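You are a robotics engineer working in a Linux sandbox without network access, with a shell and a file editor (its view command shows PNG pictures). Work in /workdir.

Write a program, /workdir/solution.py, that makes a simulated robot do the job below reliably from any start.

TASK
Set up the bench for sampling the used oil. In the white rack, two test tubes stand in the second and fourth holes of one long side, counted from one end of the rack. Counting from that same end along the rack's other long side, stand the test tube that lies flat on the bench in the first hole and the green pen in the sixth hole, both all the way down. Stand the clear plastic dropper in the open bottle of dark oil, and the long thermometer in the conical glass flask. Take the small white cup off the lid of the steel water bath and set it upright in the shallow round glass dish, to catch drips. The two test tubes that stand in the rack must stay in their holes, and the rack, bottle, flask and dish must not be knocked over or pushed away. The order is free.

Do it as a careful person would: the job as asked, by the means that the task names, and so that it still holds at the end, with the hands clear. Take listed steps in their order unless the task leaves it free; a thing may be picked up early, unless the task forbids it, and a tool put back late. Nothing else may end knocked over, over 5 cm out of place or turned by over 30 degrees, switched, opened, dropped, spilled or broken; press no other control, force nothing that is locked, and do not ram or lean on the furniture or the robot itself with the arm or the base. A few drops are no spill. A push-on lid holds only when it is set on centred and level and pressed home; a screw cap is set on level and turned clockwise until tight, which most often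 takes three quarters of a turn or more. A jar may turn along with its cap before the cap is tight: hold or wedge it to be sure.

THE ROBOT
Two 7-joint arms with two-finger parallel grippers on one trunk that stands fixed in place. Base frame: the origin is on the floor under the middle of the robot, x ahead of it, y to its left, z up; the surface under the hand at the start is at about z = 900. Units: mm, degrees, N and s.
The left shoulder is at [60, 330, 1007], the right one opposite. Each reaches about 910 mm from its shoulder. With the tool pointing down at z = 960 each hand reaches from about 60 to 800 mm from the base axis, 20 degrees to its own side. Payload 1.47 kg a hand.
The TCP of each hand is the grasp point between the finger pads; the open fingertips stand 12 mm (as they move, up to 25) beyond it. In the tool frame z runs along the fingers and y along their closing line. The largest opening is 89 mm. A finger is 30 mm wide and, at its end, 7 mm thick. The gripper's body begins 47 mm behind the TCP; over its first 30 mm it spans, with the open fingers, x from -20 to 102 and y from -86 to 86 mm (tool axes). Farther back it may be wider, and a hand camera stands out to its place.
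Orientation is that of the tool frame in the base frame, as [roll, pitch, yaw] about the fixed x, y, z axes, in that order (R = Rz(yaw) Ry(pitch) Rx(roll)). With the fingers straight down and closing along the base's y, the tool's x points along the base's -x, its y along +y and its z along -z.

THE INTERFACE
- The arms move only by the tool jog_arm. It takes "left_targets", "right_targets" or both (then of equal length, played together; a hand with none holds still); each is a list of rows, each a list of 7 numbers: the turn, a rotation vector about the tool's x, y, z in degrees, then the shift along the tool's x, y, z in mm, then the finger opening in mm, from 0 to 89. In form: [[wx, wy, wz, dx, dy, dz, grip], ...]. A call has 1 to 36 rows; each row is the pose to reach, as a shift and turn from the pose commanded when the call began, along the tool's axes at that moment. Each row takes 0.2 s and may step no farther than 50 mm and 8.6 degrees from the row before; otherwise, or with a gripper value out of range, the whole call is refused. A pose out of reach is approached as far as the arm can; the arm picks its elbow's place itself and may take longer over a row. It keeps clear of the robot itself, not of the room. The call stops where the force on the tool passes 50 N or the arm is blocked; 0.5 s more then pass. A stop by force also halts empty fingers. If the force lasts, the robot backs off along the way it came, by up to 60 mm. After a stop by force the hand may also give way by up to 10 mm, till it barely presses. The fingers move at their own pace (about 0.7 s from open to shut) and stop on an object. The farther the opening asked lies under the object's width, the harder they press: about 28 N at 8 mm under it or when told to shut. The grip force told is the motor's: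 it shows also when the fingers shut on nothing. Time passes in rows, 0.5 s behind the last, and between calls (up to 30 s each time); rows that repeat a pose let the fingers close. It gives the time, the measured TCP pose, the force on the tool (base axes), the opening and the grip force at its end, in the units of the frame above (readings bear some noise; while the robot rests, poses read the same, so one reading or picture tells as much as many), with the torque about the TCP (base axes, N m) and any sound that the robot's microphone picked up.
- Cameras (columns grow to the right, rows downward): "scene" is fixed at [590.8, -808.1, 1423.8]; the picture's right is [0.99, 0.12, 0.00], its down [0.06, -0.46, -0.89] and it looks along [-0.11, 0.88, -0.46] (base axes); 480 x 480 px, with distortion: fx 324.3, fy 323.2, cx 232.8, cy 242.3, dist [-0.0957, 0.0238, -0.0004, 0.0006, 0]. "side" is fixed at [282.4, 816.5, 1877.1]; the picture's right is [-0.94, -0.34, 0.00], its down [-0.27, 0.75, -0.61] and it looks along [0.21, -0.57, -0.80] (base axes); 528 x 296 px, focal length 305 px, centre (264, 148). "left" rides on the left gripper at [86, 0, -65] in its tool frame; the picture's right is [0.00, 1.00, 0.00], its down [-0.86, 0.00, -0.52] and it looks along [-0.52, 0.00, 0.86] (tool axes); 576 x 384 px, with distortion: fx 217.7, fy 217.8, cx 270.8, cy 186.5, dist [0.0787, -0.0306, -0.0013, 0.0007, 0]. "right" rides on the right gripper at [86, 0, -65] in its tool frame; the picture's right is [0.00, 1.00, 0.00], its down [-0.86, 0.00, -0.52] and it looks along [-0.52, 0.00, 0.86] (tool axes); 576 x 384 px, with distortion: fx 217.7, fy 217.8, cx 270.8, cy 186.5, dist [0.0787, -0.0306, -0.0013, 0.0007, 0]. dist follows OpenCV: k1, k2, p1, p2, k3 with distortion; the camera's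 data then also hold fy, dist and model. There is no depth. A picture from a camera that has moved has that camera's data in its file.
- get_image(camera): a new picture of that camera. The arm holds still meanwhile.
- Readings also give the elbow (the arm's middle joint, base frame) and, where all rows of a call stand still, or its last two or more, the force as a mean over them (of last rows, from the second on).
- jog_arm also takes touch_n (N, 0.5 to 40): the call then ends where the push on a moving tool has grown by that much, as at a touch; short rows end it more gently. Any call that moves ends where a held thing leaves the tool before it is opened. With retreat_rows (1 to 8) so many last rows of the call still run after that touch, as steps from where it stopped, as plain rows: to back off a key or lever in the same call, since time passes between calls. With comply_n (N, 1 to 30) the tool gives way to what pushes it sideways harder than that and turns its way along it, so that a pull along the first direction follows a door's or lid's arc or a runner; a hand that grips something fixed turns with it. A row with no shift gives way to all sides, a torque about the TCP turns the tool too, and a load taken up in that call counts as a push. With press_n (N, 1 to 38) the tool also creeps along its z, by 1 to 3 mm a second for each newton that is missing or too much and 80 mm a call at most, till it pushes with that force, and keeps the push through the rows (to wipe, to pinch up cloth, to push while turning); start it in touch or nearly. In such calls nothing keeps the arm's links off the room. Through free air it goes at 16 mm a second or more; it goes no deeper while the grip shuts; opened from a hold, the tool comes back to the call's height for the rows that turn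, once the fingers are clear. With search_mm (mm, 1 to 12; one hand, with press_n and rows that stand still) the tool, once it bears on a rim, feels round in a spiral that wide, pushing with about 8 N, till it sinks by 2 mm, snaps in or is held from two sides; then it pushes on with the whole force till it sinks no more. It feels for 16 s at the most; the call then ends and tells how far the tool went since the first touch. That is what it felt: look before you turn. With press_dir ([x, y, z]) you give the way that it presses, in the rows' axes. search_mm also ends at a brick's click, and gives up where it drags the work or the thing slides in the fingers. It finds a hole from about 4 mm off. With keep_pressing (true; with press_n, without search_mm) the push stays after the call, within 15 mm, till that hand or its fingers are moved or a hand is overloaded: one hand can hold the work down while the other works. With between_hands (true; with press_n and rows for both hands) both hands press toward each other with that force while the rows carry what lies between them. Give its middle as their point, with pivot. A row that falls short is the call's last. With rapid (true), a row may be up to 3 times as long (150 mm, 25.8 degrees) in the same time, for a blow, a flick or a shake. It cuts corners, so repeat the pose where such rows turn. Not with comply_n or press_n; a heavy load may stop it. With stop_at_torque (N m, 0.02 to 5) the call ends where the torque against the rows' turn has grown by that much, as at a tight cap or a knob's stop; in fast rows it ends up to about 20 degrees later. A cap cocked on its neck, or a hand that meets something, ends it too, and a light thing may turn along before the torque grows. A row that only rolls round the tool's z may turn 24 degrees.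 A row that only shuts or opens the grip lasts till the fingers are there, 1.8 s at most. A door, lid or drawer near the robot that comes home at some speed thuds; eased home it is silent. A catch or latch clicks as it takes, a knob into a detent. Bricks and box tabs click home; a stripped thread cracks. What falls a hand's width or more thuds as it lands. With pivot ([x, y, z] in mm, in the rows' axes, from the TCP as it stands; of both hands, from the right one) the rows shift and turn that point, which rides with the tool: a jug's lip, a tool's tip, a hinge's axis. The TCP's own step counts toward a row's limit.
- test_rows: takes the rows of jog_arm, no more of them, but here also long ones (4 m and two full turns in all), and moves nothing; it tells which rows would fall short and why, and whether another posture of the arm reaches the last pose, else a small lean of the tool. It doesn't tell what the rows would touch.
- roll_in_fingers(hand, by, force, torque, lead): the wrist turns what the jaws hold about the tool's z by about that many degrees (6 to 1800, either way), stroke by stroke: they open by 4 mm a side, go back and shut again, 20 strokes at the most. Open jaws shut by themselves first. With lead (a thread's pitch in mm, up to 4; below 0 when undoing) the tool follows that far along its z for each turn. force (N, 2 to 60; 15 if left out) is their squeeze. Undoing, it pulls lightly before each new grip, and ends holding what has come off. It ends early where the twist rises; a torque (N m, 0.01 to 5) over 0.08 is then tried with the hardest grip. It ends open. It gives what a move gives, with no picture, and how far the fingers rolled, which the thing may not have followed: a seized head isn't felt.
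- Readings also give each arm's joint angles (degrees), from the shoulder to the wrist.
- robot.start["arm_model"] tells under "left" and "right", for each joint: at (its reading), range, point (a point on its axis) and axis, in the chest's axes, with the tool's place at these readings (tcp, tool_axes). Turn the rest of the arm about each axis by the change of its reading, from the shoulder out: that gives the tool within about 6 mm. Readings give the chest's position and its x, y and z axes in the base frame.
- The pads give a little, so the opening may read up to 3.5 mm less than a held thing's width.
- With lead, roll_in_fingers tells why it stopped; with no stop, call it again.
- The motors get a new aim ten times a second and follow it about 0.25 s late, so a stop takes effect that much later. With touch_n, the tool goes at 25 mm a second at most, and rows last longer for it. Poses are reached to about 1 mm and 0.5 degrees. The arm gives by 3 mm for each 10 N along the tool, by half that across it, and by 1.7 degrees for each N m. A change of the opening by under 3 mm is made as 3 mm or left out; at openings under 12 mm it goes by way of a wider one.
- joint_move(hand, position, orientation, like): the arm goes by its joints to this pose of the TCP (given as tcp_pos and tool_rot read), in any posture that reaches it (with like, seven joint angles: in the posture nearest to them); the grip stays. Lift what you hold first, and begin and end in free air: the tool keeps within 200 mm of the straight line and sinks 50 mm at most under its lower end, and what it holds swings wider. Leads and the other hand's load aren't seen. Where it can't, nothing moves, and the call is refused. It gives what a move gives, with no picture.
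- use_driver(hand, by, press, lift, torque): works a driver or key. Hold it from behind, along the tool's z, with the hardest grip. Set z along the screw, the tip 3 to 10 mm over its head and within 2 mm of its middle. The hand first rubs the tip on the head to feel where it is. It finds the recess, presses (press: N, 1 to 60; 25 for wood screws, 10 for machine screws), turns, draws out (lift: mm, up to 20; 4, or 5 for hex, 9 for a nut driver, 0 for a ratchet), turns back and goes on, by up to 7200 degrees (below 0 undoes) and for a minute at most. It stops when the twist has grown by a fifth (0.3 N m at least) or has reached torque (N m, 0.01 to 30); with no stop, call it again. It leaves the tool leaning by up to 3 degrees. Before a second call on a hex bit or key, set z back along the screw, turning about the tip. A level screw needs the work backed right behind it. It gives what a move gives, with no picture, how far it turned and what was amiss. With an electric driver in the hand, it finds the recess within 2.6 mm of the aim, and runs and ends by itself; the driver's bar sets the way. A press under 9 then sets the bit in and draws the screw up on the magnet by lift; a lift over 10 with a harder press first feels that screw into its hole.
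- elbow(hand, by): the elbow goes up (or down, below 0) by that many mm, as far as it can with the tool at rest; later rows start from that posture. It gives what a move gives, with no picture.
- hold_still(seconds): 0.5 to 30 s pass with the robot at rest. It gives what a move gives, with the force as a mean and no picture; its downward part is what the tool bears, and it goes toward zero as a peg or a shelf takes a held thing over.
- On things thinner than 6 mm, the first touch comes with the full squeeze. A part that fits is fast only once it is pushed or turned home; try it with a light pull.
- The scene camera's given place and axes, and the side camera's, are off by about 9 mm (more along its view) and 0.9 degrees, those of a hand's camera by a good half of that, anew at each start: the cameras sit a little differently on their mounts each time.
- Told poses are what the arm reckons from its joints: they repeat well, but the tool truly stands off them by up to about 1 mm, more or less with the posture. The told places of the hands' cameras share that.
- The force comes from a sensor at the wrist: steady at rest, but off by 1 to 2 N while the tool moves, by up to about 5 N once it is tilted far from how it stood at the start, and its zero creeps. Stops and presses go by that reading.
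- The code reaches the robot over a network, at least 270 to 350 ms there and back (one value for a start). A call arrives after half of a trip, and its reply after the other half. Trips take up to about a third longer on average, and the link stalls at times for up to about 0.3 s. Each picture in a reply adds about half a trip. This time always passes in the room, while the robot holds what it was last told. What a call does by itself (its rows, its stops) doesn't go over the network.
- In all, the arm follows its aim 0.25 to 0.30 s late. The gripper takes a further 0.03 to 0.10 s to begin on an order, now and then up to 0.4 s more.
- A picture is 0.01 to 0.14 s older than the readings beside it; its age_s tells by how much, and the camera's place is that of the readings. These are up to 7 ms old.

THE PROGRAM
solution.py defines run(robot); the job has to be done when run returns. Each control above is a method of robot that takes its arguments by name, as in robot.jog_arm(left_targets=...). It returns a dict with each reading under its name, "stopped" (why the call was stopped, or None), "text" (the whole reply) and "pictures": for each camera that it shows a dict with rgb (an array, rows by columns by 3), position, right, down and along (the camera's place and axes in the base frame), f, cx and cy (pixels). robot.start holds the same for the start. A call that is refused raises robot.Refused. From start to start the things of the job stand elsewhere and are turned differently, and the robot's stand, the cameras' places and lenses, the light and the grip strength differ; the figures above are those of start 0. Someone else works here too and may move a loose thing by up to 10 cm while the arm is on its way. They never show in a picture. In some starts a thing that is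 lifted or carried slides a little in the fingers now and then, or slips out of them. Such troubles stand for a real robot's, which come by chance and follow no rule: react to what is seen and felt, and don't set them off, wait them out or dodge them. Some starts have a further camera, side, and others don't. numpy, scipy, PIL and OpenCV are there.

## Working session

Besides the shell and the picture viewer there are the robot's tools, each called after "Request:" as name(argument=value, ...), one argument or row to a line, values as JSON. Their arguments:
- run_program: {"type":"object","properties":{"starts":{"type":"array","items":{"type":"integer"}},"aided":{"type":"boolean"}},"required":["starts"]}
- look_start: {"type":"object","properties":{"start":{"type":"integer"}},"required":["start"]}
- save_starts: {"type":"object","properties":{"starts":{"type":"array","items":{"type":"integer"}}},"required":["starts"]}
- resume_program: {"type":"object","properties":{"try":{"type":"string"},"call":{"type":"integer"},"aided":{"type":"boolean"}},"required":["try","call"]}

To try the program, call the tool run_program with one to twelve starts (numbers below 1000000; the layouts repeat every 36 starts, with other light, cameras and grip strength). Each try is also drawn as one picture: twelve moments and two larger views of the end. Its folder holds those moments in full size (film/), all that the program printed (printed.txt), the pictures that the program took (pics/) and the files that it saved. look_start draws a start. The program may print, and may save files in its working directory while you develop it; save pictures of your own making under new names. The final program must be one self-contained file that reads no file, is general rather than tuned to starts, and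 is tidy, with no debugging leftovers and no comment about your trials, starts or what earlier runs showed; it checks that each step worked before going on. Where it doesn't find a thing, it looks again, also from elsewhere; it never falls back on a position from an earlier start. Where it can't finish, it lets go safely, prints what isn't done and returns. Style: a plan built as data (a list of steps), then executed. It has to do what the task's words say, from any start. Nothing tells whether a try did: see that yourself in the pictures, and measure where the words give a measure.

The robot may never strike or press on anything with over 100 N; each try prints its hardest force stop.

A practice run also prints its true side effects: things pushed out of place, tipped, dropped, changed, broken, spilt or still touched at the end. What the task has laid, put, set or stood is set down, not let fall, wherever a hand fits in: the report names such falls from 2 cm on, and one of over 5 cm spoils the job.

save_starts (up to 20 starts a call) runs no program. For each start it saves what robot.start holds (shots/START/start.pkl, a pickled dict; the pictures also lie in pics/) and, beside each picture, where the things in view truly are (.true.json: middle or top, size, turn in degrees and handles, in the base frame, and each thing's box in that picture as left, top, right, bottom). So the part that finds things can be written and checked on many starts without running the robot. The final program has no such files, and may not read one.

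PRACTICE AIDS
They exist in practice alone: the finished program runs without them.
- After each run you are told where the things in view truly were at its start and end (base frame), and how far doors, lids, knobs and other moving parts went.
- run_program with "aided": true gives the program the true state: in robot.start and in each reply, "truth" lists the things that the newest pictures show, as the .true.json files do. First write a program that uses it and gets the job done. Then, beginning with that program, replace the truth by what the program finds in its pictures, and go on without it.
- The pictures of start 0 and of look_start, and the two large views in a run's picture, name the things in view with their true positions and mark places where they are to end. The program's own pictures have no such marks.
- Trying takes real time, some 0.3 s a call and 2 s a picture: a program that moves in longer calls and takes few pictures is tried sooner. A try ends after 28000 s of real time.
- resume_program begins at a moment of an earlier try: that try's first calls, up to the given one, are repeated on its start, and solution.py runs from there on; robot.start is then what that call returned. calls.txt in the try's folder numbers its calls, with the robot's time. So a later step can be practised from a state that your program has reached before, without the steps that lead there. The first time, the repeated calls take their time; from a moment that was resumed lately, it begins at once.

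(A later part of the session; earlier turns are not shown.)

View /workdir/dev/a.png

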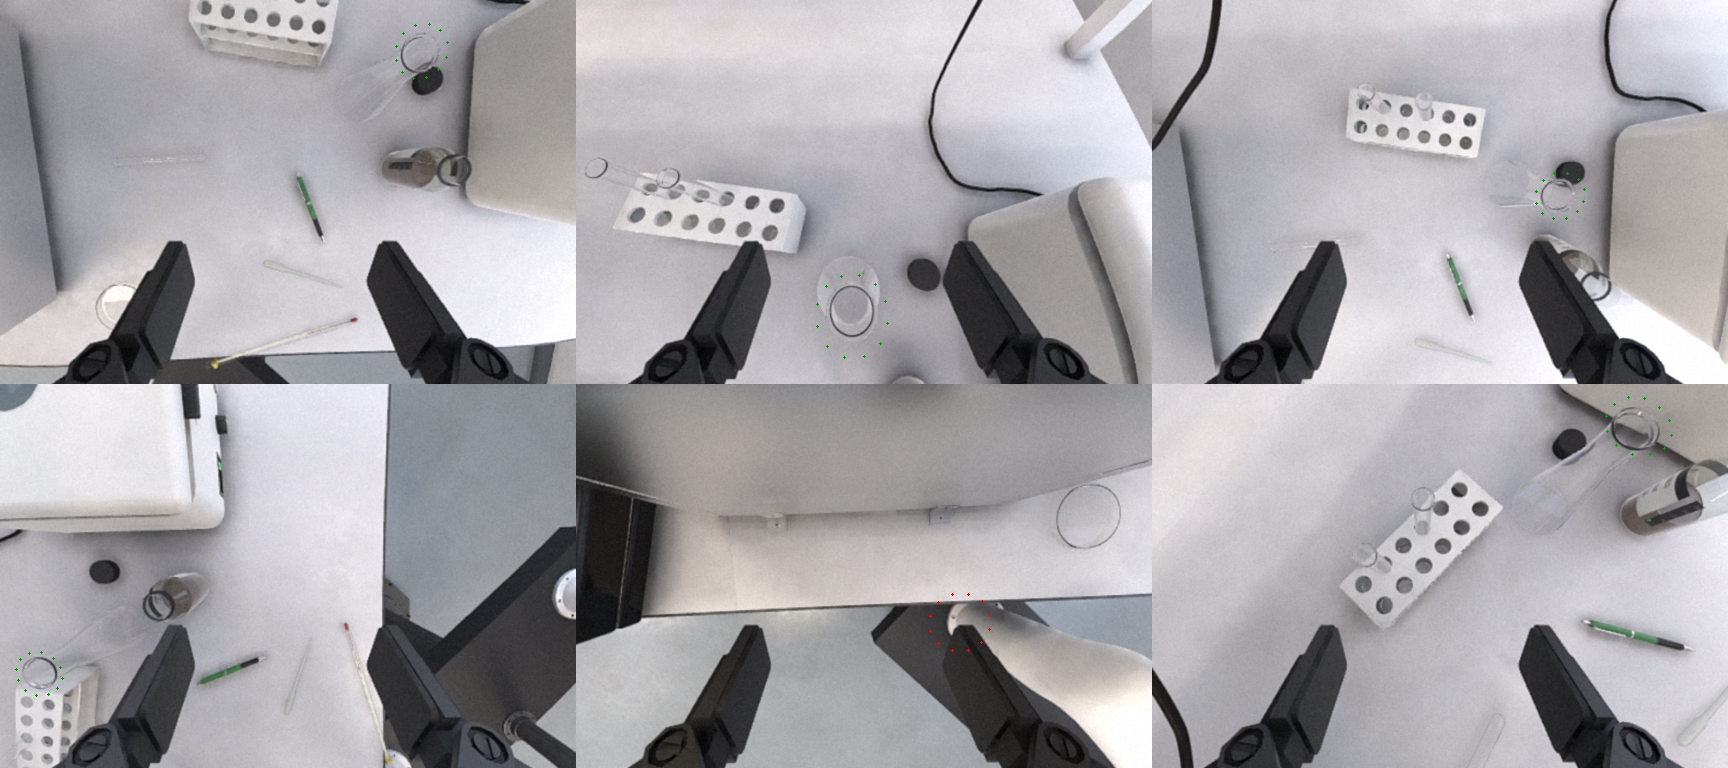

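```bash
cd /workdir; ls; ls parts dev | head -150; cmp solution.py dev/bak/solution_v3.py && echo same; wc -l solution.py parts/*
```

```text
dev
parts
pics
runs
shots
solution.py
start0
dev:
__pycache__
a.png
aid.py
b.png
b1.png
b2.png
bak
build.py
c.png
c1.py
c2.py
c3.py
c4.py
c5.py
c6.py
cal.py
cl.py
col.py
d1.py
d2.py
dr.sh
dry.py
dv.py
e1.py
e2.py
e3.py
e4.py
e5.py
e6.py
e7.py
e8.py
ed.py
ends.py
ex.py
exp.py
fixlog.py
h1.py
hv.py
k0.py
layouts.pkl
lg.py
lib.py
m0.pkl
m1.py
m2.py
m3.pkl
m3.py
mont.py
mv.py
nt.sh
o1.txt
o2.txt
o9.py
old_work.txt
pv.py
r0.py
r1.py
r2.py
r3.py
r4.py
r4h.py
r5.py
r6.py
r7.py
ring.npy
s1.py
s2.py
s3.py
s4.py
s5.py
s6.py
s7.py
s8.py
sh.py
stub.txt
stub_cup.txt
stub_drop.txt
sv.py
t1.py
t10.py
t11.py
t12.py
t13.py
t14.py
t15.py
t16.py
t17.py
t18.py
t2.py
t3.py
t4.py
t5.py
t6.py
t7.py
t8.py
t9.py
tab.py
tab2.py
truthy.py
tv.py
u1.py
u10.py
u11.py
u12.py
u2.py
u3.py
u4.py
u5.py
u6.py
u7.py
u8.py
u9.py
unused.py
vw.py
w1.py
w2.py
w3.py
w4.py
w5.py
w6.py
w7.py
w8.py
w9.py
x1.py
x2.py
x3.py
x4.py
x5.py
x6.py
x7.py
x8.py
y1.py
y2.py
y3.py
y4.py
z1.py
z2.py
z3.py
z4.py
z5.py
z6.py
z7.py

parts:
p0_head.py
p1_kin.py
p2_space.py
p3_view.py
p4_calib.py
same
  2418 solution.py
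    19 parts/p0_head.py
   148 parts/p1_kin.py
   256 parts/p2_space.py
   236 parts/p3_view.py
   122 parts/p4_calib.py
   176 parts/p5_things.py
   257 parts/p6_ways.py
   130 parts/p7_arms.py
    73 parts/p81_bench.py
    72 parts/p82_rings.py
   199 parts/p83_rods.py
    53 parts/p91_move.py
   259 parts/p92_find.py
   413 parts/p93_work.py
  4831 total
```

```bash
cd /workdir; cat parts/p0_head.py parts/p5_things.py parts/p92_find.py
```

```text
"""Sets up the bench for sampling the used oil.

The job is PLAN, at the end of this file. The hands' cameras find the bench and the things on it; each step then
takes its thing, carries it round all that is known to be in the way, feels it down into its place, and looks
whether it stands there. After a setback the thing is looked for again and the step is tried anew.
"""
import warnings
from contextlib import suppress
from copy import copy
from dataclasses import dataclass
from functools import lru_cache
from itertools import product

import cv2
import numpy as np
from scipy import ndimage
from scipy.optimize import least_squares
from scipy.spatial.transform import Rotation

# ---------------------------------------------------------------- the furniture and the things

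# The fixed furniture, in the bench's frame (x away from its front edge, y to the left), which find_bench gives.
BENCH_EDGE = 319.0
BATH = ((455, 297, 900), (920, 720, 1187))
FURNITURE_BOXES = {
    'bench': [((BENCH_EDGE - 9, -760, 780), (1300, 1600, 900))],
    'bath': [BATH],
    'centrifuge': [((575, -690, 900), (900, -395, 1082))],
    'others': [((690, 330, 1187), (890, 510, 1370)),
               ((900, -800, 1430), (1300, 1600, 1520)), ((1100, -800, 900), (1300, 1600, 1450)),
               ((310, 770, 900), (570, 945, 1005)), ((630, 775, 900), (900, 960, 1700)),
               ((310, 1080, 900), (1200, 1600, 1700))],
}
FURNITURE_RODS = (  # the lid's handle, the apparatus beside the bath, and the bath's leads
    ((547, 653, 1187), (547, 652, 1214), 5), ((547, 652, 1214), (547, 641, 1223), 5),
    ((547, 641, 1223), (547, 502, 1223), 5), ((547, 502, 1223), (547, 498, 1187), 6),
    ((556, 752, 1288), (600, 754, 1288), 16), ((604, 754, 1280), (608, 754, 1560), 17),
    ((604, 760, 1275), (625, 830, 1160), 22), ((603, 758, 1102), (680, 840, 1110), 12),
    ((608, 754, 1410), (600, 1200, 1480), 25),
    ((705, 453, 1307), (655, 361, 1302), 14), ((655, 361, 1302), (700, 340, 1187), 16),
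    ((740, 330, 1310), (860, 190, 1050), 25), ((860, 190, 1050), (960, 100, 1050), 25),
    ((960, 100, 1050), (1060, 20, 1250), 25),
)
LID_Z = 1187.0


def on_lid(point):
    return point[2] > LID_Z - 20


def furniture(bench):
    """The furniture's solids by name, for the bench's frame."""
    solids = {name: [Box(bench, *box) for box in boxes] for name, boxes in FURNITURE_BOXES.items()}
    solids['others'] += [Capsule(*apply(bench, [a, b]), radius) for a, b, radius in FURNITURE_RODS]
    return solids


@dataclass(frozen=True)
class RodKind:
    length: float
    radius: float       # where it is gripped
    height: float       # of its axis, as it lies
    grips: tuple        # places to grip, measured from the end that goes down; the best first
    pitches: tuple      # how far the hand may lean toward the upper end as it grips
    back: float         # how far the hand draws back after letting go


RODS = {
    'test tube': RodKind(150.0, 8.0, 8.2, (122, 110), (0, 15, 30, -12, 45, 58), 45.0),
    'pen': RodKind(142.0, 6.0, 5.0, (114, 104), (0, 12, 25, -10, 45, 58), 45.0),
    'dropper': RodKind(155.0, 6.5, 6.5, (137,), (0, 12, 25, -10, 45), 55.0),
    'thermometer': RodKind(300.0, 5.5, 5.4, (195, 175, 220, 255), (0, 12, -10, 24), 100.0),
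}


@dataclass(frozen=True)
class VesselKind:
    rim_z: float
    rim_radius: float
    floor_z: float
    outline: tuple      # (radius, top) of the columns that hold it


VESSELS = {
    'bottle': VesselKind(1033.0, 15.0, 903.5, ((32, 1010), (19, 1033))),
    'flask': VesselKind(1045.0, 17.0, 903.5, ((43, 940), (34, 975), (24, 1005), (19, 1045))),
    'dish': VesselKind(914.0, 43.5, 904.5, ((44, 914),)),
}
CUP_HEIGHT, CUP_RADIUS = 21.0, 15.0
TUBE_TOP = 1054.0
RACK_FLOOR = 904.0

GOAL_HOLE = {'test tube': 1, 'pen': 6}
MOUTH_STEP = {'rack': 6.0, 'bottle': 9.0, 'flask': 9.0}  # about the play that a rod has in each mouth
SEARCH_ORDER = ('pen', 'thermometer', 'dropper', 'test tube')  # the plainest first


@dataclass
class Rod:
    """A rod's place: the end that goes down, and the direction from there to the other end."""
    foot: np.ndarray
    axis: np.ndarray

    def at(self, distance):
        return self.foot + np.multiply.outer(distance, self.axis)

    def moved(self, frame):
        return Rod(apply(frame, self.foot), frame[:3, :3] @ self.axis)

    def reversed(self, length):
        return Rod(self.at(length), -self.axis)

    def turned(self, grip, degrees):
        """A held rod, turned about the fingers' closing line where it is gripped."""
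        axis = turn([0, 1, 0], degrees) @ self.axis
        return Rod(self.at(grip) - grip * axis, axis)


def rod_spheres(name, rod):
    return beads(rod.foot, rod.at(RODS[name].length), RODS[name].radius + 3, spacing=1.5)


@dataclass
class Rack:
    """The rack's frame at the level of its holes, and which of them hold the standing tubes."""
    frame: np.ndarray
    side: int

    def hole(self, number, with_tubes):
        return apply(self.frame, [30.0 * (number - 3.5), 16.0 * self.side * (1 if with_tubes else -1), 0])


def middle_of(name, place):
    if name in RODS:
        return place.at(RODS[name].length / 2)
    return place.frame[:3, 3] if name == 'rack' else place


class Bench:
    """What is known of the bench and of where the things on it are."""

    def __init__(self, frame):
        self.reframe(frame)
        self.places = {}            # where each thing is
        self.stood = {}             # what has been put into what
        self.lost = {}              # about where a thing that is missing was last
        self.found_again = set()    # things that a second search found where they were thought to be
        self.unseen = [self.tall_things()]

    def reframe(self, frame):
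        self.frame, self.furniture = frame, furniture(frame)

    def local(self, points):
        return apply(np.linalg.inv(self.frame), points)

    def tall_things(self):
        """The room that standing things may take up while their places are not known."""
        return Box(self.frame, (BENCH_EDGE + 90, -480, 880), (1000, 300, TUBE_TOP))

    def mouth(self, name, into):
        """The middle of the opening that a thing goes into, and the level of the floor under it."""
        if into == 'rack':
            return self.places['rack'].hole(GOAL_HOLE[name], False), RACK_FLOOR
        return np.r_[self.places[into][:2], VESSELS[into].rim_z], VESSELS[into].floor_z

    def solids(self, without=()):
        named = dict(self.furniture, unseen=self.unseen)
        for name, place in self.places.items():
            if name in RODS:
                named[name] = [Capsule(place.foot, place.at(RODS[name].length), RODS[name].radius + 1)]
            elif name in VESSELS:
                named[name] = [Column(place, radius, top) for radius, top in VESSELS[name].outline]
            elif name == 'cup':
                named[name] = [Capsule(place - 10 * UP, place - 9 * UP, CUP_RADIUS + 2)]
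            else:
                half = np.array([*RACK_SIZE, 0]) / 2
                named[name] = [Box(place.frame, -half - 74 * UP, half + 2 * UP)]
                named['standing tubes'] = [Column(place.hole(k, True), 13.0, TUBE_TOP) for k in (2, 4)]
        for name, into in self.stood.items():
            if name in RODS and into in self.places:
                mouth, floor = self.mouth(name, into)
                top = floor + RODS[name].length
                named[name] = [Column(mouth, {'rack': 14.0, 'bottle': 22.0, 'flask': 80.0}[into], top + 2)]
        return [solid for name, solids in named.items() if name not in without for solid in solids]

    def screens(self, names):
        """What a camera cannot see through: the apparatus, and those of the named things that have been found."""
        known = (*self.furniture, *self.places, *self.stood, 'unseen', 'standing tubes')
        return self.furniture['bath'] + self.furniture['centrifuge'] + self.solids([n for n in known if n not in names])

    def screens_for(self, name):
        """What may hide a thing or be taken for it; for a rod, that includes the edge of the bench."""
        edge = [Box(self.frame, (-900, -1500, 890), (BENCH_EDGE + 1, 1500, 912))] if name in RODS else []
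        alike = {'flask'} if name == 'test tube' else set()
        return edge + self.screens({'rack', 'bottle', 'dish', 'pen', 'thermometer', 'dropper', *alike} - {name})
# ---------------------------------------------------------------- looking for the things

# The score from which a thing counts as seen, in the order in which they are looked for.
SURE = {'bottle': 0.28, 'flask': 0.3, 'dish': 0.3, 'pen': 0.55, 'thermometer': 0.45, 'dropper': 0.45, 'test tube': 0.36,
        'cup': 0.3, 'rack': 0.3}
CLEAR_LEAD = 0.07
LID_SPOTS = ((565, 620, LID_Z), (565, 400, LID_Z))


def length_of(name):
    return RODS[name].length if name in RODS else 0.0


def eyes_of(views):
    return [view.eye for view in views]


class Finder(Mover):
    """Looks with the hands' cameras, and keeps the bench's places up to date."""

    def __init__(self, robot):
        super().__init__(robot)
        self.rack_visit = 0

    def look_ways(self, hand, name, target, distance, unlike=()):
        without = (name, 'bench', 'unseen', 'standing tubes', *RODS, *(('bath',) if on_lid(target) else ()))
        arms, least_lean = self.arms, {'bottle': 25, 'flask': 25, 'rack': 15}.get(name, 0)
        return view_ways(self.bench, arms.mounts[hand], hand, target, distance, arms.opening[hand], arms.load[hand],
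                         unlike, without, least_lean)

    def look_at(self, name, target, distance, unlike=(), hand=None, near=None):
        """A view of a thing's place, not from near the points in unlike: by the given, the laden or the better hand."""
        hands = [hand] if hand else [h for h in HANDS if self.arms.load[h] is not None] or HANDS
        ways = {h: self.look_ways(h, name, target, distance, unlike) for h in hands}
        if len(hands) > 1:
            hands = sorted(hands, key=lambda h: (self.rate(h, ways[h]) or [np.inf])[0])
        self.go(hands[0], ways[hands[0]], near=near)
        return self.arms.look(hands[0])

    def survey(self, views, wanted):
        """Further looks, till every part of the bench is covered that many times in these views and the new ones."""
        points, screens = survey_points(self.bench), self.bench.screens(())
        need = np.maximum(wanted - sum(coverage(view, points, screens) for view in views), np.zeros(len(points)))
        options = {view.hand: survey_ways(self.bench, view, points) for view in self.arms.start_views if view.hand}
        chosen = []
        for _ in range(12):
            gains = {hand: [np.minimum(need, covered) @ need for _, covered in options[hand]] for hand in HANDS}
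            most = max(max(gains[hand], default=0) for hand in HANDS)
            if most < 4:
                break
            ways = {hand: [(70 * (1 - gain / most), [tool], covered)
                           for gain, (tool, covered) in zip(gains[hand], options[hand]) if gain > 3] for hand in HANDS}
            rated = [(best, hand) for hand in HANDS if (best := self.rate(hand, ways[hand], now=EASY_POSTURE))]
            if not rated:
                break
            (_, posture, way), hand = min(rated, key=lambda r: r[0][0])
            chosen.append((hand, posture, way))
            need = np.maximum(need - way[2], 0)
        new = []
        for hand in HANDS:
            mine = [c for c in chosen if c[0] == hand]
            while mine:
                _, _, way = mine.pop(int(np.argmin([sweep(c[1] - self.arms.joints(hand)) for c in mine])))
                with suppress(Setback):
                    self.go(hand, [way])
                    new.append(self.arms.look(hand))
        return new

    def sight_rack(self, view, frame):
        """Notes where the holes show in the view, to refine that hand's mount; tells whether enough of them did."""
        near, score = search_rack([view], frame[:3, 3], 24, bearing(frame[:3, 0]) + np.arange(-3.0, 3.1, 1.5))
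        pixels, good = sight_holes(view, near)
        if score > 0.2 and good.sum() > 5:
            view.mount.sightings.append((self.rack_visit, frame, view, pixels, good))
        return score > 0.2 and good.sum() > 5

    def find_rack(self, views, hands=HANDS):
        """Finds the rack and its standing tubes, and with its holes how the hands' cameras truly sit."""
        frame, score = search_rack(views, apply(self.bench.frame, [650, 0, 0]), 900, np.arange(0.0, 180.0, 3.0))
        note('rack', score)
        if score < 0.8 * SURE['rack']:
            return False
        self.bench.places['rack'] = Rack(frame, 1)
        self.rack_visit += 1
        middle = frame[:3, 3]
        sighted = [view for view in views if view.worth(middle, 2.8) > 0.8 and self.sight_rack(view, frame)]
        for round_number in range(3):
            for hand in sorted(hands, key=lambda hand: hand != views[-1].hand):
                mine = [view for view in sighted if view.hand == hand]
                for _ in range(1 + (len(mine) < 2 and not round_number)):
                    with suppress(Setback):
                        views.append(self.look_at('rack', middle, 240.0, eyes_of(mine), hand))
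                        mine.append(views[-1])
                        sighted.append(views[-1])
                        self.sight_rack(views[-1], frame)
            frames = refit_mounts(list(self.arms.mounts.values()))
            self.bench.places['rack'], lead = find_standing_tubes(views, frames.get(self.rack_visit, frame))
            note('standing tubes', lead)
            if lead > 0.2:
                return True
        del self.bench.places['rack']
        return False

    def search(self, name, views, centre=None, size=None):
        """The likeliest place of a thing in the views, its score, and for a rod the lead of that way round."""
        bench = self.bench
        if centre is None:
            centre, size = apply(bench.frame, [650, 70, BENCH_Z]), (700, 1140)
        yaw = bearing(bench.frame[:3, 0])
        if on_lid(centre):
            lid = bench.furniture['bath'][0]
            return *search_ring(views, 'cup on the lid', centre, size, yaw,
                                allowed=lambda points: lid.distance(points - 60 * UP) < -5), 1.0
        screens = bench.screens_for(name)

        def allowed(points):
            ground = np.zeros(points.shape[:-1] + (4,))
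            ground[..., :2], ground[..., 2] = points[..., :2], BENCH_Z + 6
            clear = gap(ground[..., None, :], screens) > (3 if name in RODS else 15)
            return clear & (bench.local(points)[..., 0] > BENCH_EDGE + 3)

        if name in RODS:
            return search_rod(views, name, centre, size, yaw, screens, allowed)
        return *search_ring(views, name, centre, size, yaw, screens, allowed), 1.0

    def find(self, name, views, centre=None, size=None):
        """Finds a thing in the views, looking closer at the likeliest place till it is sure; tells whether it did."""
        if name == 'rack':
            return self.find_rack(views, [h for h in HANDS if self.arms.load[h] is not None] or HANDS)
        close = []
        for looks_left in (3, 2, 1, 0):
            place, score, lead = self.search(name, views, centre, size)
            if close:
                nearby = self.search(name, close, middle_of(name, place), 30 + length_of(name))
                note('close', name, place, score, lead, *nearby)
                place, score, lead = max((place, score, lead), nearby, key=lambda found: found[1])
            note(name, place, score, lead)
            if (score > SURE[name] and lead > CLEAR_LEAD) or (not looks_left and score > 0.7 * SURE[name]):
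                self.bench.places[name] = place
                return True
            if not looks_left or score < (0.35 if close else 0.2) * SURE[name]:
                break
            with suppress(Setback):
                close.append(self.look_closely(name, place, close))
                views.append(close[-1])
        return False

    def look_closely(self, name, place, earlier):
        """A close view of a thing; of a tube from beyond each end in turn, as its rim shows from the open side only."""
        eyes, target = eyes_of(earlier), middle_of(name, place)
        if name != 'test tube':
            return self.look_at(name, target, 290.0 if name == 'thermometer' else 220.0, eyes)
        outward = place.axis * (-1 if sum((eye - target) @ place.axis for eye in eyes) > 0 else 1)
        unlike = [*eyes, target + 200 * UP, target - 100 * outward + 170 * UP]
        return self.look_at(name, target + 70 * outward, 200.0, unlike)

    def find_anew(self, name):
        """Looks for a thing about where it was last, then wherever it may be."""
        bench = self.bench
        last = middle_of(name, bench.places.pop(name)) if name in bench.places else bench.lost.pop(name, None)
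        if name in VESSELS or name == 'rack':
            bench.unseen = [bench.tall_things() if last is None else Column(last, 210.0, TUBE_TOP)]
        spots = ([] if last is None else [last]) + (list(apply(bench.frame, LID_SPOTS)) if name == 'cup' else [])
        try:
            for spot in spots:
                views = []
                for distance in (260.0,) if on_lid(spot) else (340.0, 300.0):
                    with suppress(Setback):
                        views.append(self.look_at(name, spot, distance, eyes_of(views)))
                if views and self.find(name, views, spot, 300 + length_of(name)):
                    return
            if any(load is not None for load in self.arms.load.values()) or not self.find(name, self.survey([], 1.8)):
                raise Missing(f'the {name} is not to be seen')
        finally:
            bench.unseen = []

    def get_bearings(self):
        """Looks the bench over, and finds what stands and lies on it."""
        views = [view for view in self.arms.start_views if view.hand]
        views += self.survey(views, 1.5)
        self.find('rack', views)
        self.bench.reframe(find_bench(views, self.bench.frame))
        for again in (False, True):
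            missing = [name for name in ('rack', *VESSELS, *SEARCH_ORDER) if name not in self.bench.places]
            if missing and again:
                views += self.survey(views, 3.0)
            for name in missing:
                self.find(name, views)
                if all(tall in self.bench.places for tall in ('rack', 'bottle', 'flask')):
                    self.bench.unseen = []
        self.bench.unseen = []

    def seen_lying(self, view, name):
        """A rod as the view shows it at about its known place, or None if it does not lie there."""
        rod, screens = self.bench.places[name], self.bench.screens_for(name)
        seen, score, cover = fit_lying(view, name, rod, screens)
        if cover < 0.3:
            return rod
        for way, lead in ((rod, 0.04), (rod.reversed(RODS[name].length), 0.15)):
            other = fit_lying(view, name, way, screens, True)
            if other[1] / (other[2] + 0.1) > score / (cover + 0.1) + lead:
                seen, score, cover = other
        note('lies', name, seen, score / cover)
        return seen if score / cover > 0.7 * SURE[name] else None

    def refresh(self, name, hand, target, near):
        """Makes sure of where a vessel or the rack stands, by a look with the hand that is about to go there."""
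        views = []
        for _ in range(2):
            with suppress(Setback):
                views.append(self.look_at(name, target, 210.0, eyes_of(views), hand, near))
                place, score = self.sight(name, views[-1:], 30)
                off = np.linalg.norm((middle_of(name, place) - middle_of(name, self.bench.places[name]))[:2])
                note('stands', name, place, score, off)
                if score > 0.8 * SURE[name] and off < 7:
                    self.bench.places[name] = place
                    return
        self.find_anew(name)

    def sight(self, name, views, size):
        """The likeliest place of a vessel or the rack near where it is thought to be, and its score."""
        known = self.bench.places[name]
        if name != 'rack':
            return self.search(name, views, np.r_[known[:2], BENCH_Z], size)[:2]
        yaws = bearing(known.frame[:3, 0]) + np.arange(-2.0, 2.1, 0.5)
        frame, score = search_rack(views, known.frame[:3, 3], size, yaws)
        return Rack(frame, known.side), score

    def has_moved(self, view, name):
        """Whether the view clearly shows a vessel or the rack away from its known place."""
        here, about = self.sight(name, [view], 20)[1], self.sight(name, [view], 260)[1]
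        note('over', name, here, about)
        return about > max(SURE[name], 2.0 * here + 0.1)

    def check_neighbours(self, *names):
        """Makes sure that the tall vessels beside these things still stand where they did."""
        places = self.bench.places
        for vessel in ('bottle', 'flask'):
            if vessel in places and vessel not in names and any(
                    np.linalg.norm((middle_of(name, places[name]) - places[vessel])[:2]) < 280 for name in names):
                with suppress(Setback, Missing):
                    if self.has_moved(self.look_at(vessel, places[vessel], 250.0), vessel):
                        self.find_anew(vessel)

    def is_in_place(self, name, into):
        """Whether the thing is to be seen standing where it belongs."""
        mouth, floor = self.bench.mouth(name, into)
        views, distance = [], 330.0 if name == 'thermometer' else 230.0
        for _ in range(3):
            with suppress(Setback):
                views.append(self.look_at(into, mouth + 25 * UP, distance, eyes_of(views)))
                if name in ('cup', 'test tube'):
                    score = search_ring(views[-1:], 'cup' if name == 'cup' else 'standing tube', mouth, 28)[1]
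                else:
                    score = standing_likeness(views[-1], name, into, mouth, floor)
                note('in place', name, score)
                if score > 0.45 * SURE[name]:
                    return True
        return False
```

```bash
cd /workdir; cat parts/p6_ways.py parts/p82_rings.py
```

```text
# ---------------------------------------------------------------- ways for the hand: (cost, corners, details)

TIP = fingertip(20.0)
FINGER_HALF_WIDTH = 15.0
TIP_ROOM = 0.8
RIM_ROOM = 3.0  # fingers that open inside a mouth would take the vessel along
HOVERS = ((0, 165, 0), (2, 165, 45), (3, 120, 0), (5, 120, 60), (8, 165, 110))  # cost, height, way toward the shoulder
CARRY_Z = 1082.0  # the lowest part of a carried thing stays above this, over all that stands on the bench


def clear_ways(ways, solids, opening, least, ample=25.0, load=None):
    """The ways on which the hand keeps clear of the solids, with a tight pass added to their cost."""
    spheres = hand_spheres(opening) if load is None else np.concatenate([hand_spheres(opening), load])
    kept = []
    for cost, corners, *rest in ways:
        if gap(placed(np.array(corners), spheres), solids).min() > least:
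            room = gap(placed(np.array(along(corners, 12.0)), spheres), solids).min()
            if room > least:
                kept.append((cost + 0.8 * max(ample - room, 0.0), corners, *rest))
    return kept


@dataclass(frozen=True)
class Grasp:
    """How a lying rod is taken: where, leaning how far toward its upper end and to its side, and the camera's side."""
    grip: float
    pitch: float = 0.0
    camera_at_foot: bool = False
    roll: float = 0.0

    def opening(self, name):
        return 2 * RODS[name].radius + (12.0 if self.roll else 20.0)

    def tool(self, rod, opening):
        """The pose at which the fingers, at this opening, stand astride the rod just clear of the bench."""
        flat = unit(rod.axis * [1, 1, 0])
        c, s = np.cos(np.radians(self.pitch)), np.sin(np.radians(self.pitch))
        z, x = -c * UP - s * flat, c * flat - s * UP
        rotation = turn(flat, self.roll) @ tool_axes(-x if self.camera_at_foot else x, z)
        down = turn(flat, self.roll) @ -UP
        tips = rod.at(self.grip)
        lowest = tips[2] - abs(rotation[2, 0]) * FINGER_HALF_WIDTH - abs(rotation[2, 1]) * (opening / 2 + 6)
        return pose(rotation, tips + down * (BENCH_Z + TIP_ROOM - lowest) / down[2] - TIP * rotation[:, 2])

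    def held(self, name, rod):
        """The rod in the tool frame, once gripped."""
        return rod.moved(np.linalg.inv(self.tool(rod, 2 * RODS[name].radius + 4)))


def lying(name, middle, direction):
    kind, axis = RODS[name], heading(float(direction))
    return Rod(np.r_[middle[:2], BENCH_Z + kind.height] - axis * kind.length / 2, axis)


def standing_grasps(name):
    """Grasps from which a rod can be stood up, with their costs, the cheapest first."""
    kind = RODS[name]
    grasps = [(2.0 * k + abs(pitch) / 4 + (pitch < 0) * 3, Grasp(grip, pitch, pitch > 35))
              for k, grip in enumerate(kind.grips) for pitch in kind.pitches]
    if name == 'thermometer':
        grasps += [(6.0 + k, Grasp(grip, 0, True)) for k, grip in enumerate(kind.grips[2:])]
    return sorted(grasps, key=lambda g: g[0])


def shifting_grasps(name):
    """Grasps that serve to lay a rod down elsewhere."""
    kind = RODS[name]
    parts = (0.85, 0.72, 0.5, 0.35, 0.95) if name == 'dropper' else (0.5, 0.3, 0.7, 0.16, 0.84, 0.07, 0.93)
    pitches = (0, 18, -18, 40, -40, 58, -58)
    rolls = {'test tube': (0, 10, -10), 'pen': (0, 6, -6), 'dropper': (0, 7, -7), 'thermometer': (0, 6, -6)}[name]
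    grasps = [(3.0 * k ** 0.5 + abs(pitch) / 4 + abs(roll), Grasp(part * kind.length, pitch, side, roll))
              for k, part in enumerate(parts) for pitch in pitches for roll in rolls for side in (False, True)]
    return sorted(grasps, key=lambda g: g[0])


def release_opening(name):
    return 2 * RODS[name].radius + (30.0 if name == 'thermometer' else 11.0)


def grasp_ways(bench, hand, name, rod, grasp):
    """Ways down to a lying rod."""
    opening = grasp.opening(name)
    tool = grasp.tool(rod, opening)
    solids = bench.solids((name, 'bench'))
    if (gap(placed(tool[None], BODY_SPHERES), bench.furniture['bench']) < 8
            or gap(placed(tool[None], hand_spheres(opening)), solids) < 3):
        return []
    inward = unit((SHOULDER[hand] - tool[:3, 3]) * [1, 1, 0])
    low = shifted(tool, 30 * UP)
    ways = [(cost, [shifted(tool, rise * UP + pull * inward), low, tool], grasp) for cost, rise, pull in HOVERS]
    load = rod_spheres(name, grasp.held(name, rod))
    least = min(gap(rod_spheres(name, rod), solids) - 2, 0.0)  # it may be lying against something
    ways = [way for way in ways if gap(placed(np.array(along(way[1][:2])), load), solids).min() > least]
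    return clear_ways(ways, solids, opening, 3.0, 15.0)


def free_spots(bench, name):
    """Places to lay a rod down, well on the bench and clear of all else, with their costs, the cheapest first."""
    kind, solids = RODS[name], bench.solids((name, 'bench'))
    now, yaw = bench.places.get(name), bearing(bench.frame[:3, 0])
    spots = [lying(name, apply(bench.frame, [x, y, 0]), yaw + direction)
             for x, y, direction in product(range(360, 661, 50), range(-420, 421, 60), range(0, 360, 30))]
    lines = np.array([spot.at(np.linspace(0, kind.length, 9)) for spot in spots])
    room = gap(np.concatenate([lines, np.full(lines.shape[:2] + (1,), kind.radius)], 2), solids)
    inland = bench.local(lines)[..., 0].min(1) - BENCH_EDGE
    cost = 0.1 * np.maximum(70 - room, 0) + 0.15 * np.maximum(90 - inland, 0)
    if now is not None:
        cost += np.linalg.norm(lines[:, 4] - now.at(kind.length / 2), axis=1) / 70
    return [(cost[i], spots[i]) for i in np.argsort(cost) if room[i] > 22 and inland[i] > 35]


def upright(held, azimuth, lean=0.0):
    """The tool's rotation that stands a held rod up, the fingers toward the azimuth, and the rod's direction."""
    ahead = heading(float(azimuth))
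    axis = UP * np.cos(np.radians(lean)) - ahead * np.sin(np.radians(lean))
    ahead = unit(ahead - axis * (ahead @ axis))
    fingers = unit(UP - held.axis * held.axis[2])
    return tool_axes(axis, ahead) @ tool_axes(held.axis, fingers).T, axis


def insertion(bench, name, into, held, azimuth, lean):
    """The tool's poses above the mouth, as far down as rod and rim allow, and drawn back.

    Also gives how far the rod is left to fall; below zero, how much lower the fingers could go."""
    mouth, floor = bench.mouth(name, into)
    rotation, axis = upright(held, azimuth, lean)
    above, down = (pose(rotation, mouth + axis * (z - mouth[2]) / axis[2] - rotation @ held.foot)
                   for z in (CARRY_Z, floor))
    corners = apply(down, [[x, 0, TIP] for x in (-FINGER_HALF_WIDTH, FINGER_HALF_WIDTH)])
    fall = mouth[2] + RIM_ROOM - corners[:, 2].min()
    down = shifted(down, max(fall, 0.0) * axis)
    away = unit(heading(float(azimuth)) * [1, 1, 0] + UP * min(rotation[2, 2], 0.0))
    return above, down, shifted(down, -RODS[name].back * away), fall


def insertion_ways(bench, hand, name, into, held):
    mouth = bench.mouth(name, into)[0]
    straight = bearing(mouth - SHOULDER[hand])
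    ways = []
    for lean in (0.0, 10.0) if into == 'flask' else (0.0,):
        for off in (*range(-108, -40, 12), *range(-42, 43, 6), *range(48, 109, 12)):
            above, down, back, fall = insertion(bench, name, into, held, straight + off, lean)
            if fall < 12:
                corners = [above, down, back, shifted(back, 60 * UP)]
                ways.append((abs(off) / 25 + lean / 2 + max(fall, 0.0) / 2, corners, (straight + off, lean)))
    load, solids = rod_spheres(name, held), bench.solids((name,))
    ways = [way for way in ways if gap(placed(way[1][1][None], BODY_SPHERES), solids) > 4
            and gap(placed(way[1][0][None], load), solids) > 10]
    return clear_ways(ways, bench.solids((name, into)), release_opening(name), 1.0, 20.0)


CUP_OPENING = 44.0


@dataclass(frozen=True)
class CupGrasp:
    """How the cup is taken."""
    tilt: float                             # how far the fingers lean
    from_edge: float = FINGER_HALF_WIDTH    # how far its lip lies from the pads' lower edge
    from_tip: float = 10.0                  # and from their tips
    drift: float = 0.0                      # how far the hand moves ahead for each mm that it rises

    @property
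    def firm(self):
        return self.from_edge == FINGER_HALF_WIDTH

    def held(self):
        """The middle of the cup's rim, in the tool frame."""
        return np.array([self.from_edge - FINGER_HALF_WIDTH, 0.0, TIP - self.from_tip])

    def tool(self, rim, azimuth, height=0.0):
        """The pose with the pads at the cup's rim or that high above it, the fingers leaning toward the azimuth."""
        c, s, ahead = np.cos(np.radians(self.tilt)), np.sin(np.radians(self.tilt)), heading(float(azimuth))
        rotation = tool_axes(c * ahead + s * UP, s * ahead - c * UP)
        return pose(rotation, rim + height * (UP + self.drift * ahead) - rotation @ self.held())


# Grasps by the pads' corners serve where no firm one does: at the end of the reach, or close behind the lid's handle.
CUP_GRASPS = (
    [CupGrasp(tilt) for tilt in (0, 15, 30, -15, 45, -30, 58)],
    [CupGrasp(tilt, 5.0, 7.0) for tilt in (20, 30, 38, 45, 52)]
    + [CupGrasp(tilt, 5.0, 3.0, -0.4) for tilt in (58, 62, 64, 66, 67, 68)],
    [CupGrasp(tilt, 0.0, 6.0, 0.25) for tilt in (15, 20, 25, 30, 35, 40, 46)],
)


def cup_ways(bench, rim, grasp):
    """Ways down to the cup's place."""
    ways, floor = [], ('bath',) if on_lid(rim) else ('bench', 'dish')
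    cost = abs(grasp.tilt) / 8 + 8 * (grasp.tilt < 0) + 1.5 * max(grasp.tilt - 60, 0)
    for azimuth in range(0, 360, 15 if grasp.firm else 3):
        down, lifted = grasp.tool(rim, azimuth), grasp.tool(rim, azimuth, 48.0)
        away = shifted(lifted, max(CARRY_Z - rim[2] - 20, 20) * UP - 30 * down[:3, 2])
        ways.append((cost, [away, lifted, down], azimuth))
    ground, cup = bench.furniture[floor[0]], np.array([[*grasp.held(), CUP_RADIUS - 3]])
    ways = [way for way in ways if gap(placed(way[1][2][None], hand_spheres(CUP_OPENING)), ground) > 0]
    least = 3.0 if grasp.firm else -2.5 if grasp.tilt > 60 and on_lid(rim) else 1.0
    return clear_ways(ways, bench.solids(('cup', *floor)), CUP_OPENING, least, 15.0, cup)


def view_pose(mount, target, distance, azimuth, lean, aside=0.0):
    """The tool's pose for a look at the target toward the azimuth, leaning that far from straight down.

    The target shows a little above the picture's middle, and so many degrees to the side of it."""
    sight = heading(float(azimuth)) * np.sin(np.radians(lean)) - UP * np.cos(np.radians(lean))
    right = heading(azimuth - 90.0)
    axes = np.stack([right, np.cross(sight, right), sight], 1) @ turn([1, 0, 0], -6.0) @ turn([0, 1, 0], aside)
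    return pose(axes, target - distance * sight) @ np.linalg.inv(mount.matrix())


def view_ways(bench, mount, hand, target, distance, opening=89.0, load=None, unlike=(), without=(), least_lean=0):
    """Poses for a look at the target, as steep and as near as may be, and not from where the eyes in unlike were."""
    solids = bench.solids()
    screens = bench.solids(without)
    straight = bearing(target - SHOULDER[hand])
    ways = []
    for farther, lean, off, aside in product((0, 50, 120), (0, 15, 30, 45, 58), range(-150, 181, 30),
                                             (0,) if load is None else (-22, 22)):
        tool = view_pose(mount, target, distance + farther, straight + off, lean, aside)
        eye = apply(tool, mount.matrix()[:3, 3])
        cost = farther / 9 + ((lean - least_lean) / 12) ** 2 + abs(off) / 45 + max(least_lean - lean, 0)
        cost += sum(max(0.0, 28 - 0.2 * np.linalg.norm(eye - other)) for other in unlike)
        ways.append((cost, [tool], eye))
    spheres = hand_spheres(opening) if load is None else np.concatenate([hand_spheres(opening), load])
    room = gap(placed(np.array([way[1][0] for way in ways]), spheres), solids)
    lines = np.linspace(target, [way[2] for way in ways], 14)[2:].swapaxes(0, 1)
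    hidden = gap(np.concatenate([lines, np.full(lines.shape[:2] + (1,), 8.0)], 2), screens) < 0
    return [(cost + 0.4 * max(45 - r, 0), *rest) for (cost, *rest), r, h in zip(ways, room, hidden) if r > 22 and not h]


def survey_points(bench):
    """Points all over the free bench, at the level of what lies there and at that of the rims."""
    points = apply(bench.frame, list(product(range(335, 990, 45), range(-540, 640, 45), (905, 1041))))
    room = gap(np.c_[points, np.zeros(len(points))][:, None], bench.screens(()))
    reach = np.min([np.linalg.norm(points - shoulder, axis=1) for shoulder in SHOULDER.values()], 0)
    behind = (bench.local(points)[:, :2] > [900, 300]).all(1)
    return points[(room > 25) & (reach < 950) & ~behind]


def coverage(view, points, screens):
    return view.worth(points, 3.0) * view.sees(points) * ~view.screened(points, screens)


def survey_ways(bench, view, points):
    """Poses from which a hand's camera, like that of this view, could look over the bench, with what each covers."""
    yaw, solids, screens = bearing(bench.frame[:3, 0]), bench.solids(), bench.screens(())
    tools = np.array([view_pose(view.mount, apply(bench.frame, [x, y, BENCH_Z]), distance, yaw + azimuth, lean)
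                      for x, y in product(range(380, 981, 150), range(-380, 521, 150))
                      for distance, lean in ((330, 0), (390, 0), (360, 25), (440, 25), (500, 45))
                      for azimuth in range(0, 360, 45)])
    reach = np.linalg.norm(tools[:, :3, 3] - 250 * tools[:, :3, 2] - SHOULDER[view.hand], axis=1)
    usable = (reach < 700) & (gap(placed(tools, hand_spheres(89.0)), solids) > 35)
    imagined = copy(view)
    ways = []
    for imagined.tool in tools[usable]:
        ways.append((imagined.tool, coverage(imagined, points, screens)))
    return ways
# ---------------------------------------------------------------- finding round things by their rims

@dataclass(frozen=True)
class Ring:
    z: float
    radius: float
    beside: float       # how far to each side of the line the ground is sampled
    contrast: float     # by how much the line is typically darker than that


RINGS = {
    'bottle': (Ring(1015.0, 18.0, 5.0, 0.35),),
    'flask': (Ring(1041.0, 16.7, 2.6, 0.07), Ring(1043.0, 18.0, 5.5, 0.07)),
    'dish': (Ring(912.0, 42.5, 4.5, 0.05),),
    'cup on the lid': (Ring(1207.0, 13.5, 3.0, -0.12),),
    'cup': (Ring(923.0, 13.5, 3.0, -0.06),),
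    'standing tube': (Ring(1053.0, 8.3, 2.4, 0.07),),
}


def ridge(middle, one, other, contrast):
    """From -1 to 1: how clearly the middle is lower than both of its sides (higher, if contrast is below 0)."""
    step = np.abs((one - other) / contrast)
    return np.tanh(((one + other) / 2 - middle) / contrast - np.maximum(0.25 * step, 0.6 * step - 0.7))


def ring_map(patch, view, ring, screens=()):
    """How much each place of the patch looks like the middle of the ring, and how much the view counts there."""
    light, cover = patch.lay(view, 'light', screens)
    light = blur(light, max(0.6, 0.2 * ring.beside / patch.step))
    worth = cover * view.worth(patch.points, min(0.9 * ring.beside + 0.8, 4.5))
    ahead = patch.ahead
    outward = circle(24)[0]
    lines = [ridge(light, ahead(light, ring.beside * out), ahead(light, -ring.beside * out), ring.contrast)
             for out in outward[:12]]
    score = weight = 0.0
    for k, out in enumerate(outward):
        line = np.maximum(lines[k % 12], -0.4) - 0.7 * np.maximum(lines[(k + 6) % 12], 0)
        score, weight = score + ahead(line * worth, ring.radius * out), weight + ahead(worth, ring.radius * out)
    return score / 24, weight / 24


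def fused(maps, step):
    """The weighted mean of several views' scores, which may disagree about a place by a few mm."""
    slack = cv2.getStructuringElement(cv2.MORPH_ELLIPSE, (2 * int(4 / step) + 1,) * 2)
    total = sum((0.75 * cv2.dilate(score, slack) + 0.25 * score) * weight for score, weight in maps)
    return total / (sum(weight ** 2 for _, weight in maps) + 0.15)


def search_ring(views, name, centre, size, yaw=0.0, screens=(), allowed=None):
    """The likeliest middle of a thing's rim within a patch about the centre, and its score."""
    step, found = 1.0 if np.max(size) < 320 else 2.0, []
    for ring in RINGS[name]:
        border = ring.radius + ring.beside + 2 * step
        patch = Patch(np.r_[centre[:2], ring.z], np.add(size, 2 * border), step, yaw)
        score = fused([ring_map(patch, view, ring, screens) for view in views], step)
        if allowed is not None:
            score = np.where(allowed(patch.points), score, -1)
        found.append(patch.highest(score, border))
    return max(found, key=lambda f: f[1])


def find_standing_tubes(views, frame):
    """The rack with its holes counted from the end by the standing tubes, and by how much that reading leads."""
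    rims = [search_ring(views, 'standing tube', hole, 22) for hole in apply(frame, HOLES)]
    readings = []
    for end, side in product((1, -1), (1, -1)):
        pair = [rims[6 * (side > 0) + (k - 1 if end > 0 else 6 - k)] for k in (2, 4)]
        rack = Rack(frame @ pose(np.diag([end, end, 1]), 0), side * end)
        readings.append((pair[0][1] + pair[1][1], rack))
    readings.sort(key=lambda reading: -reading[0])
    return readings[0][1], readings[0][0] - readings[1][0]
```

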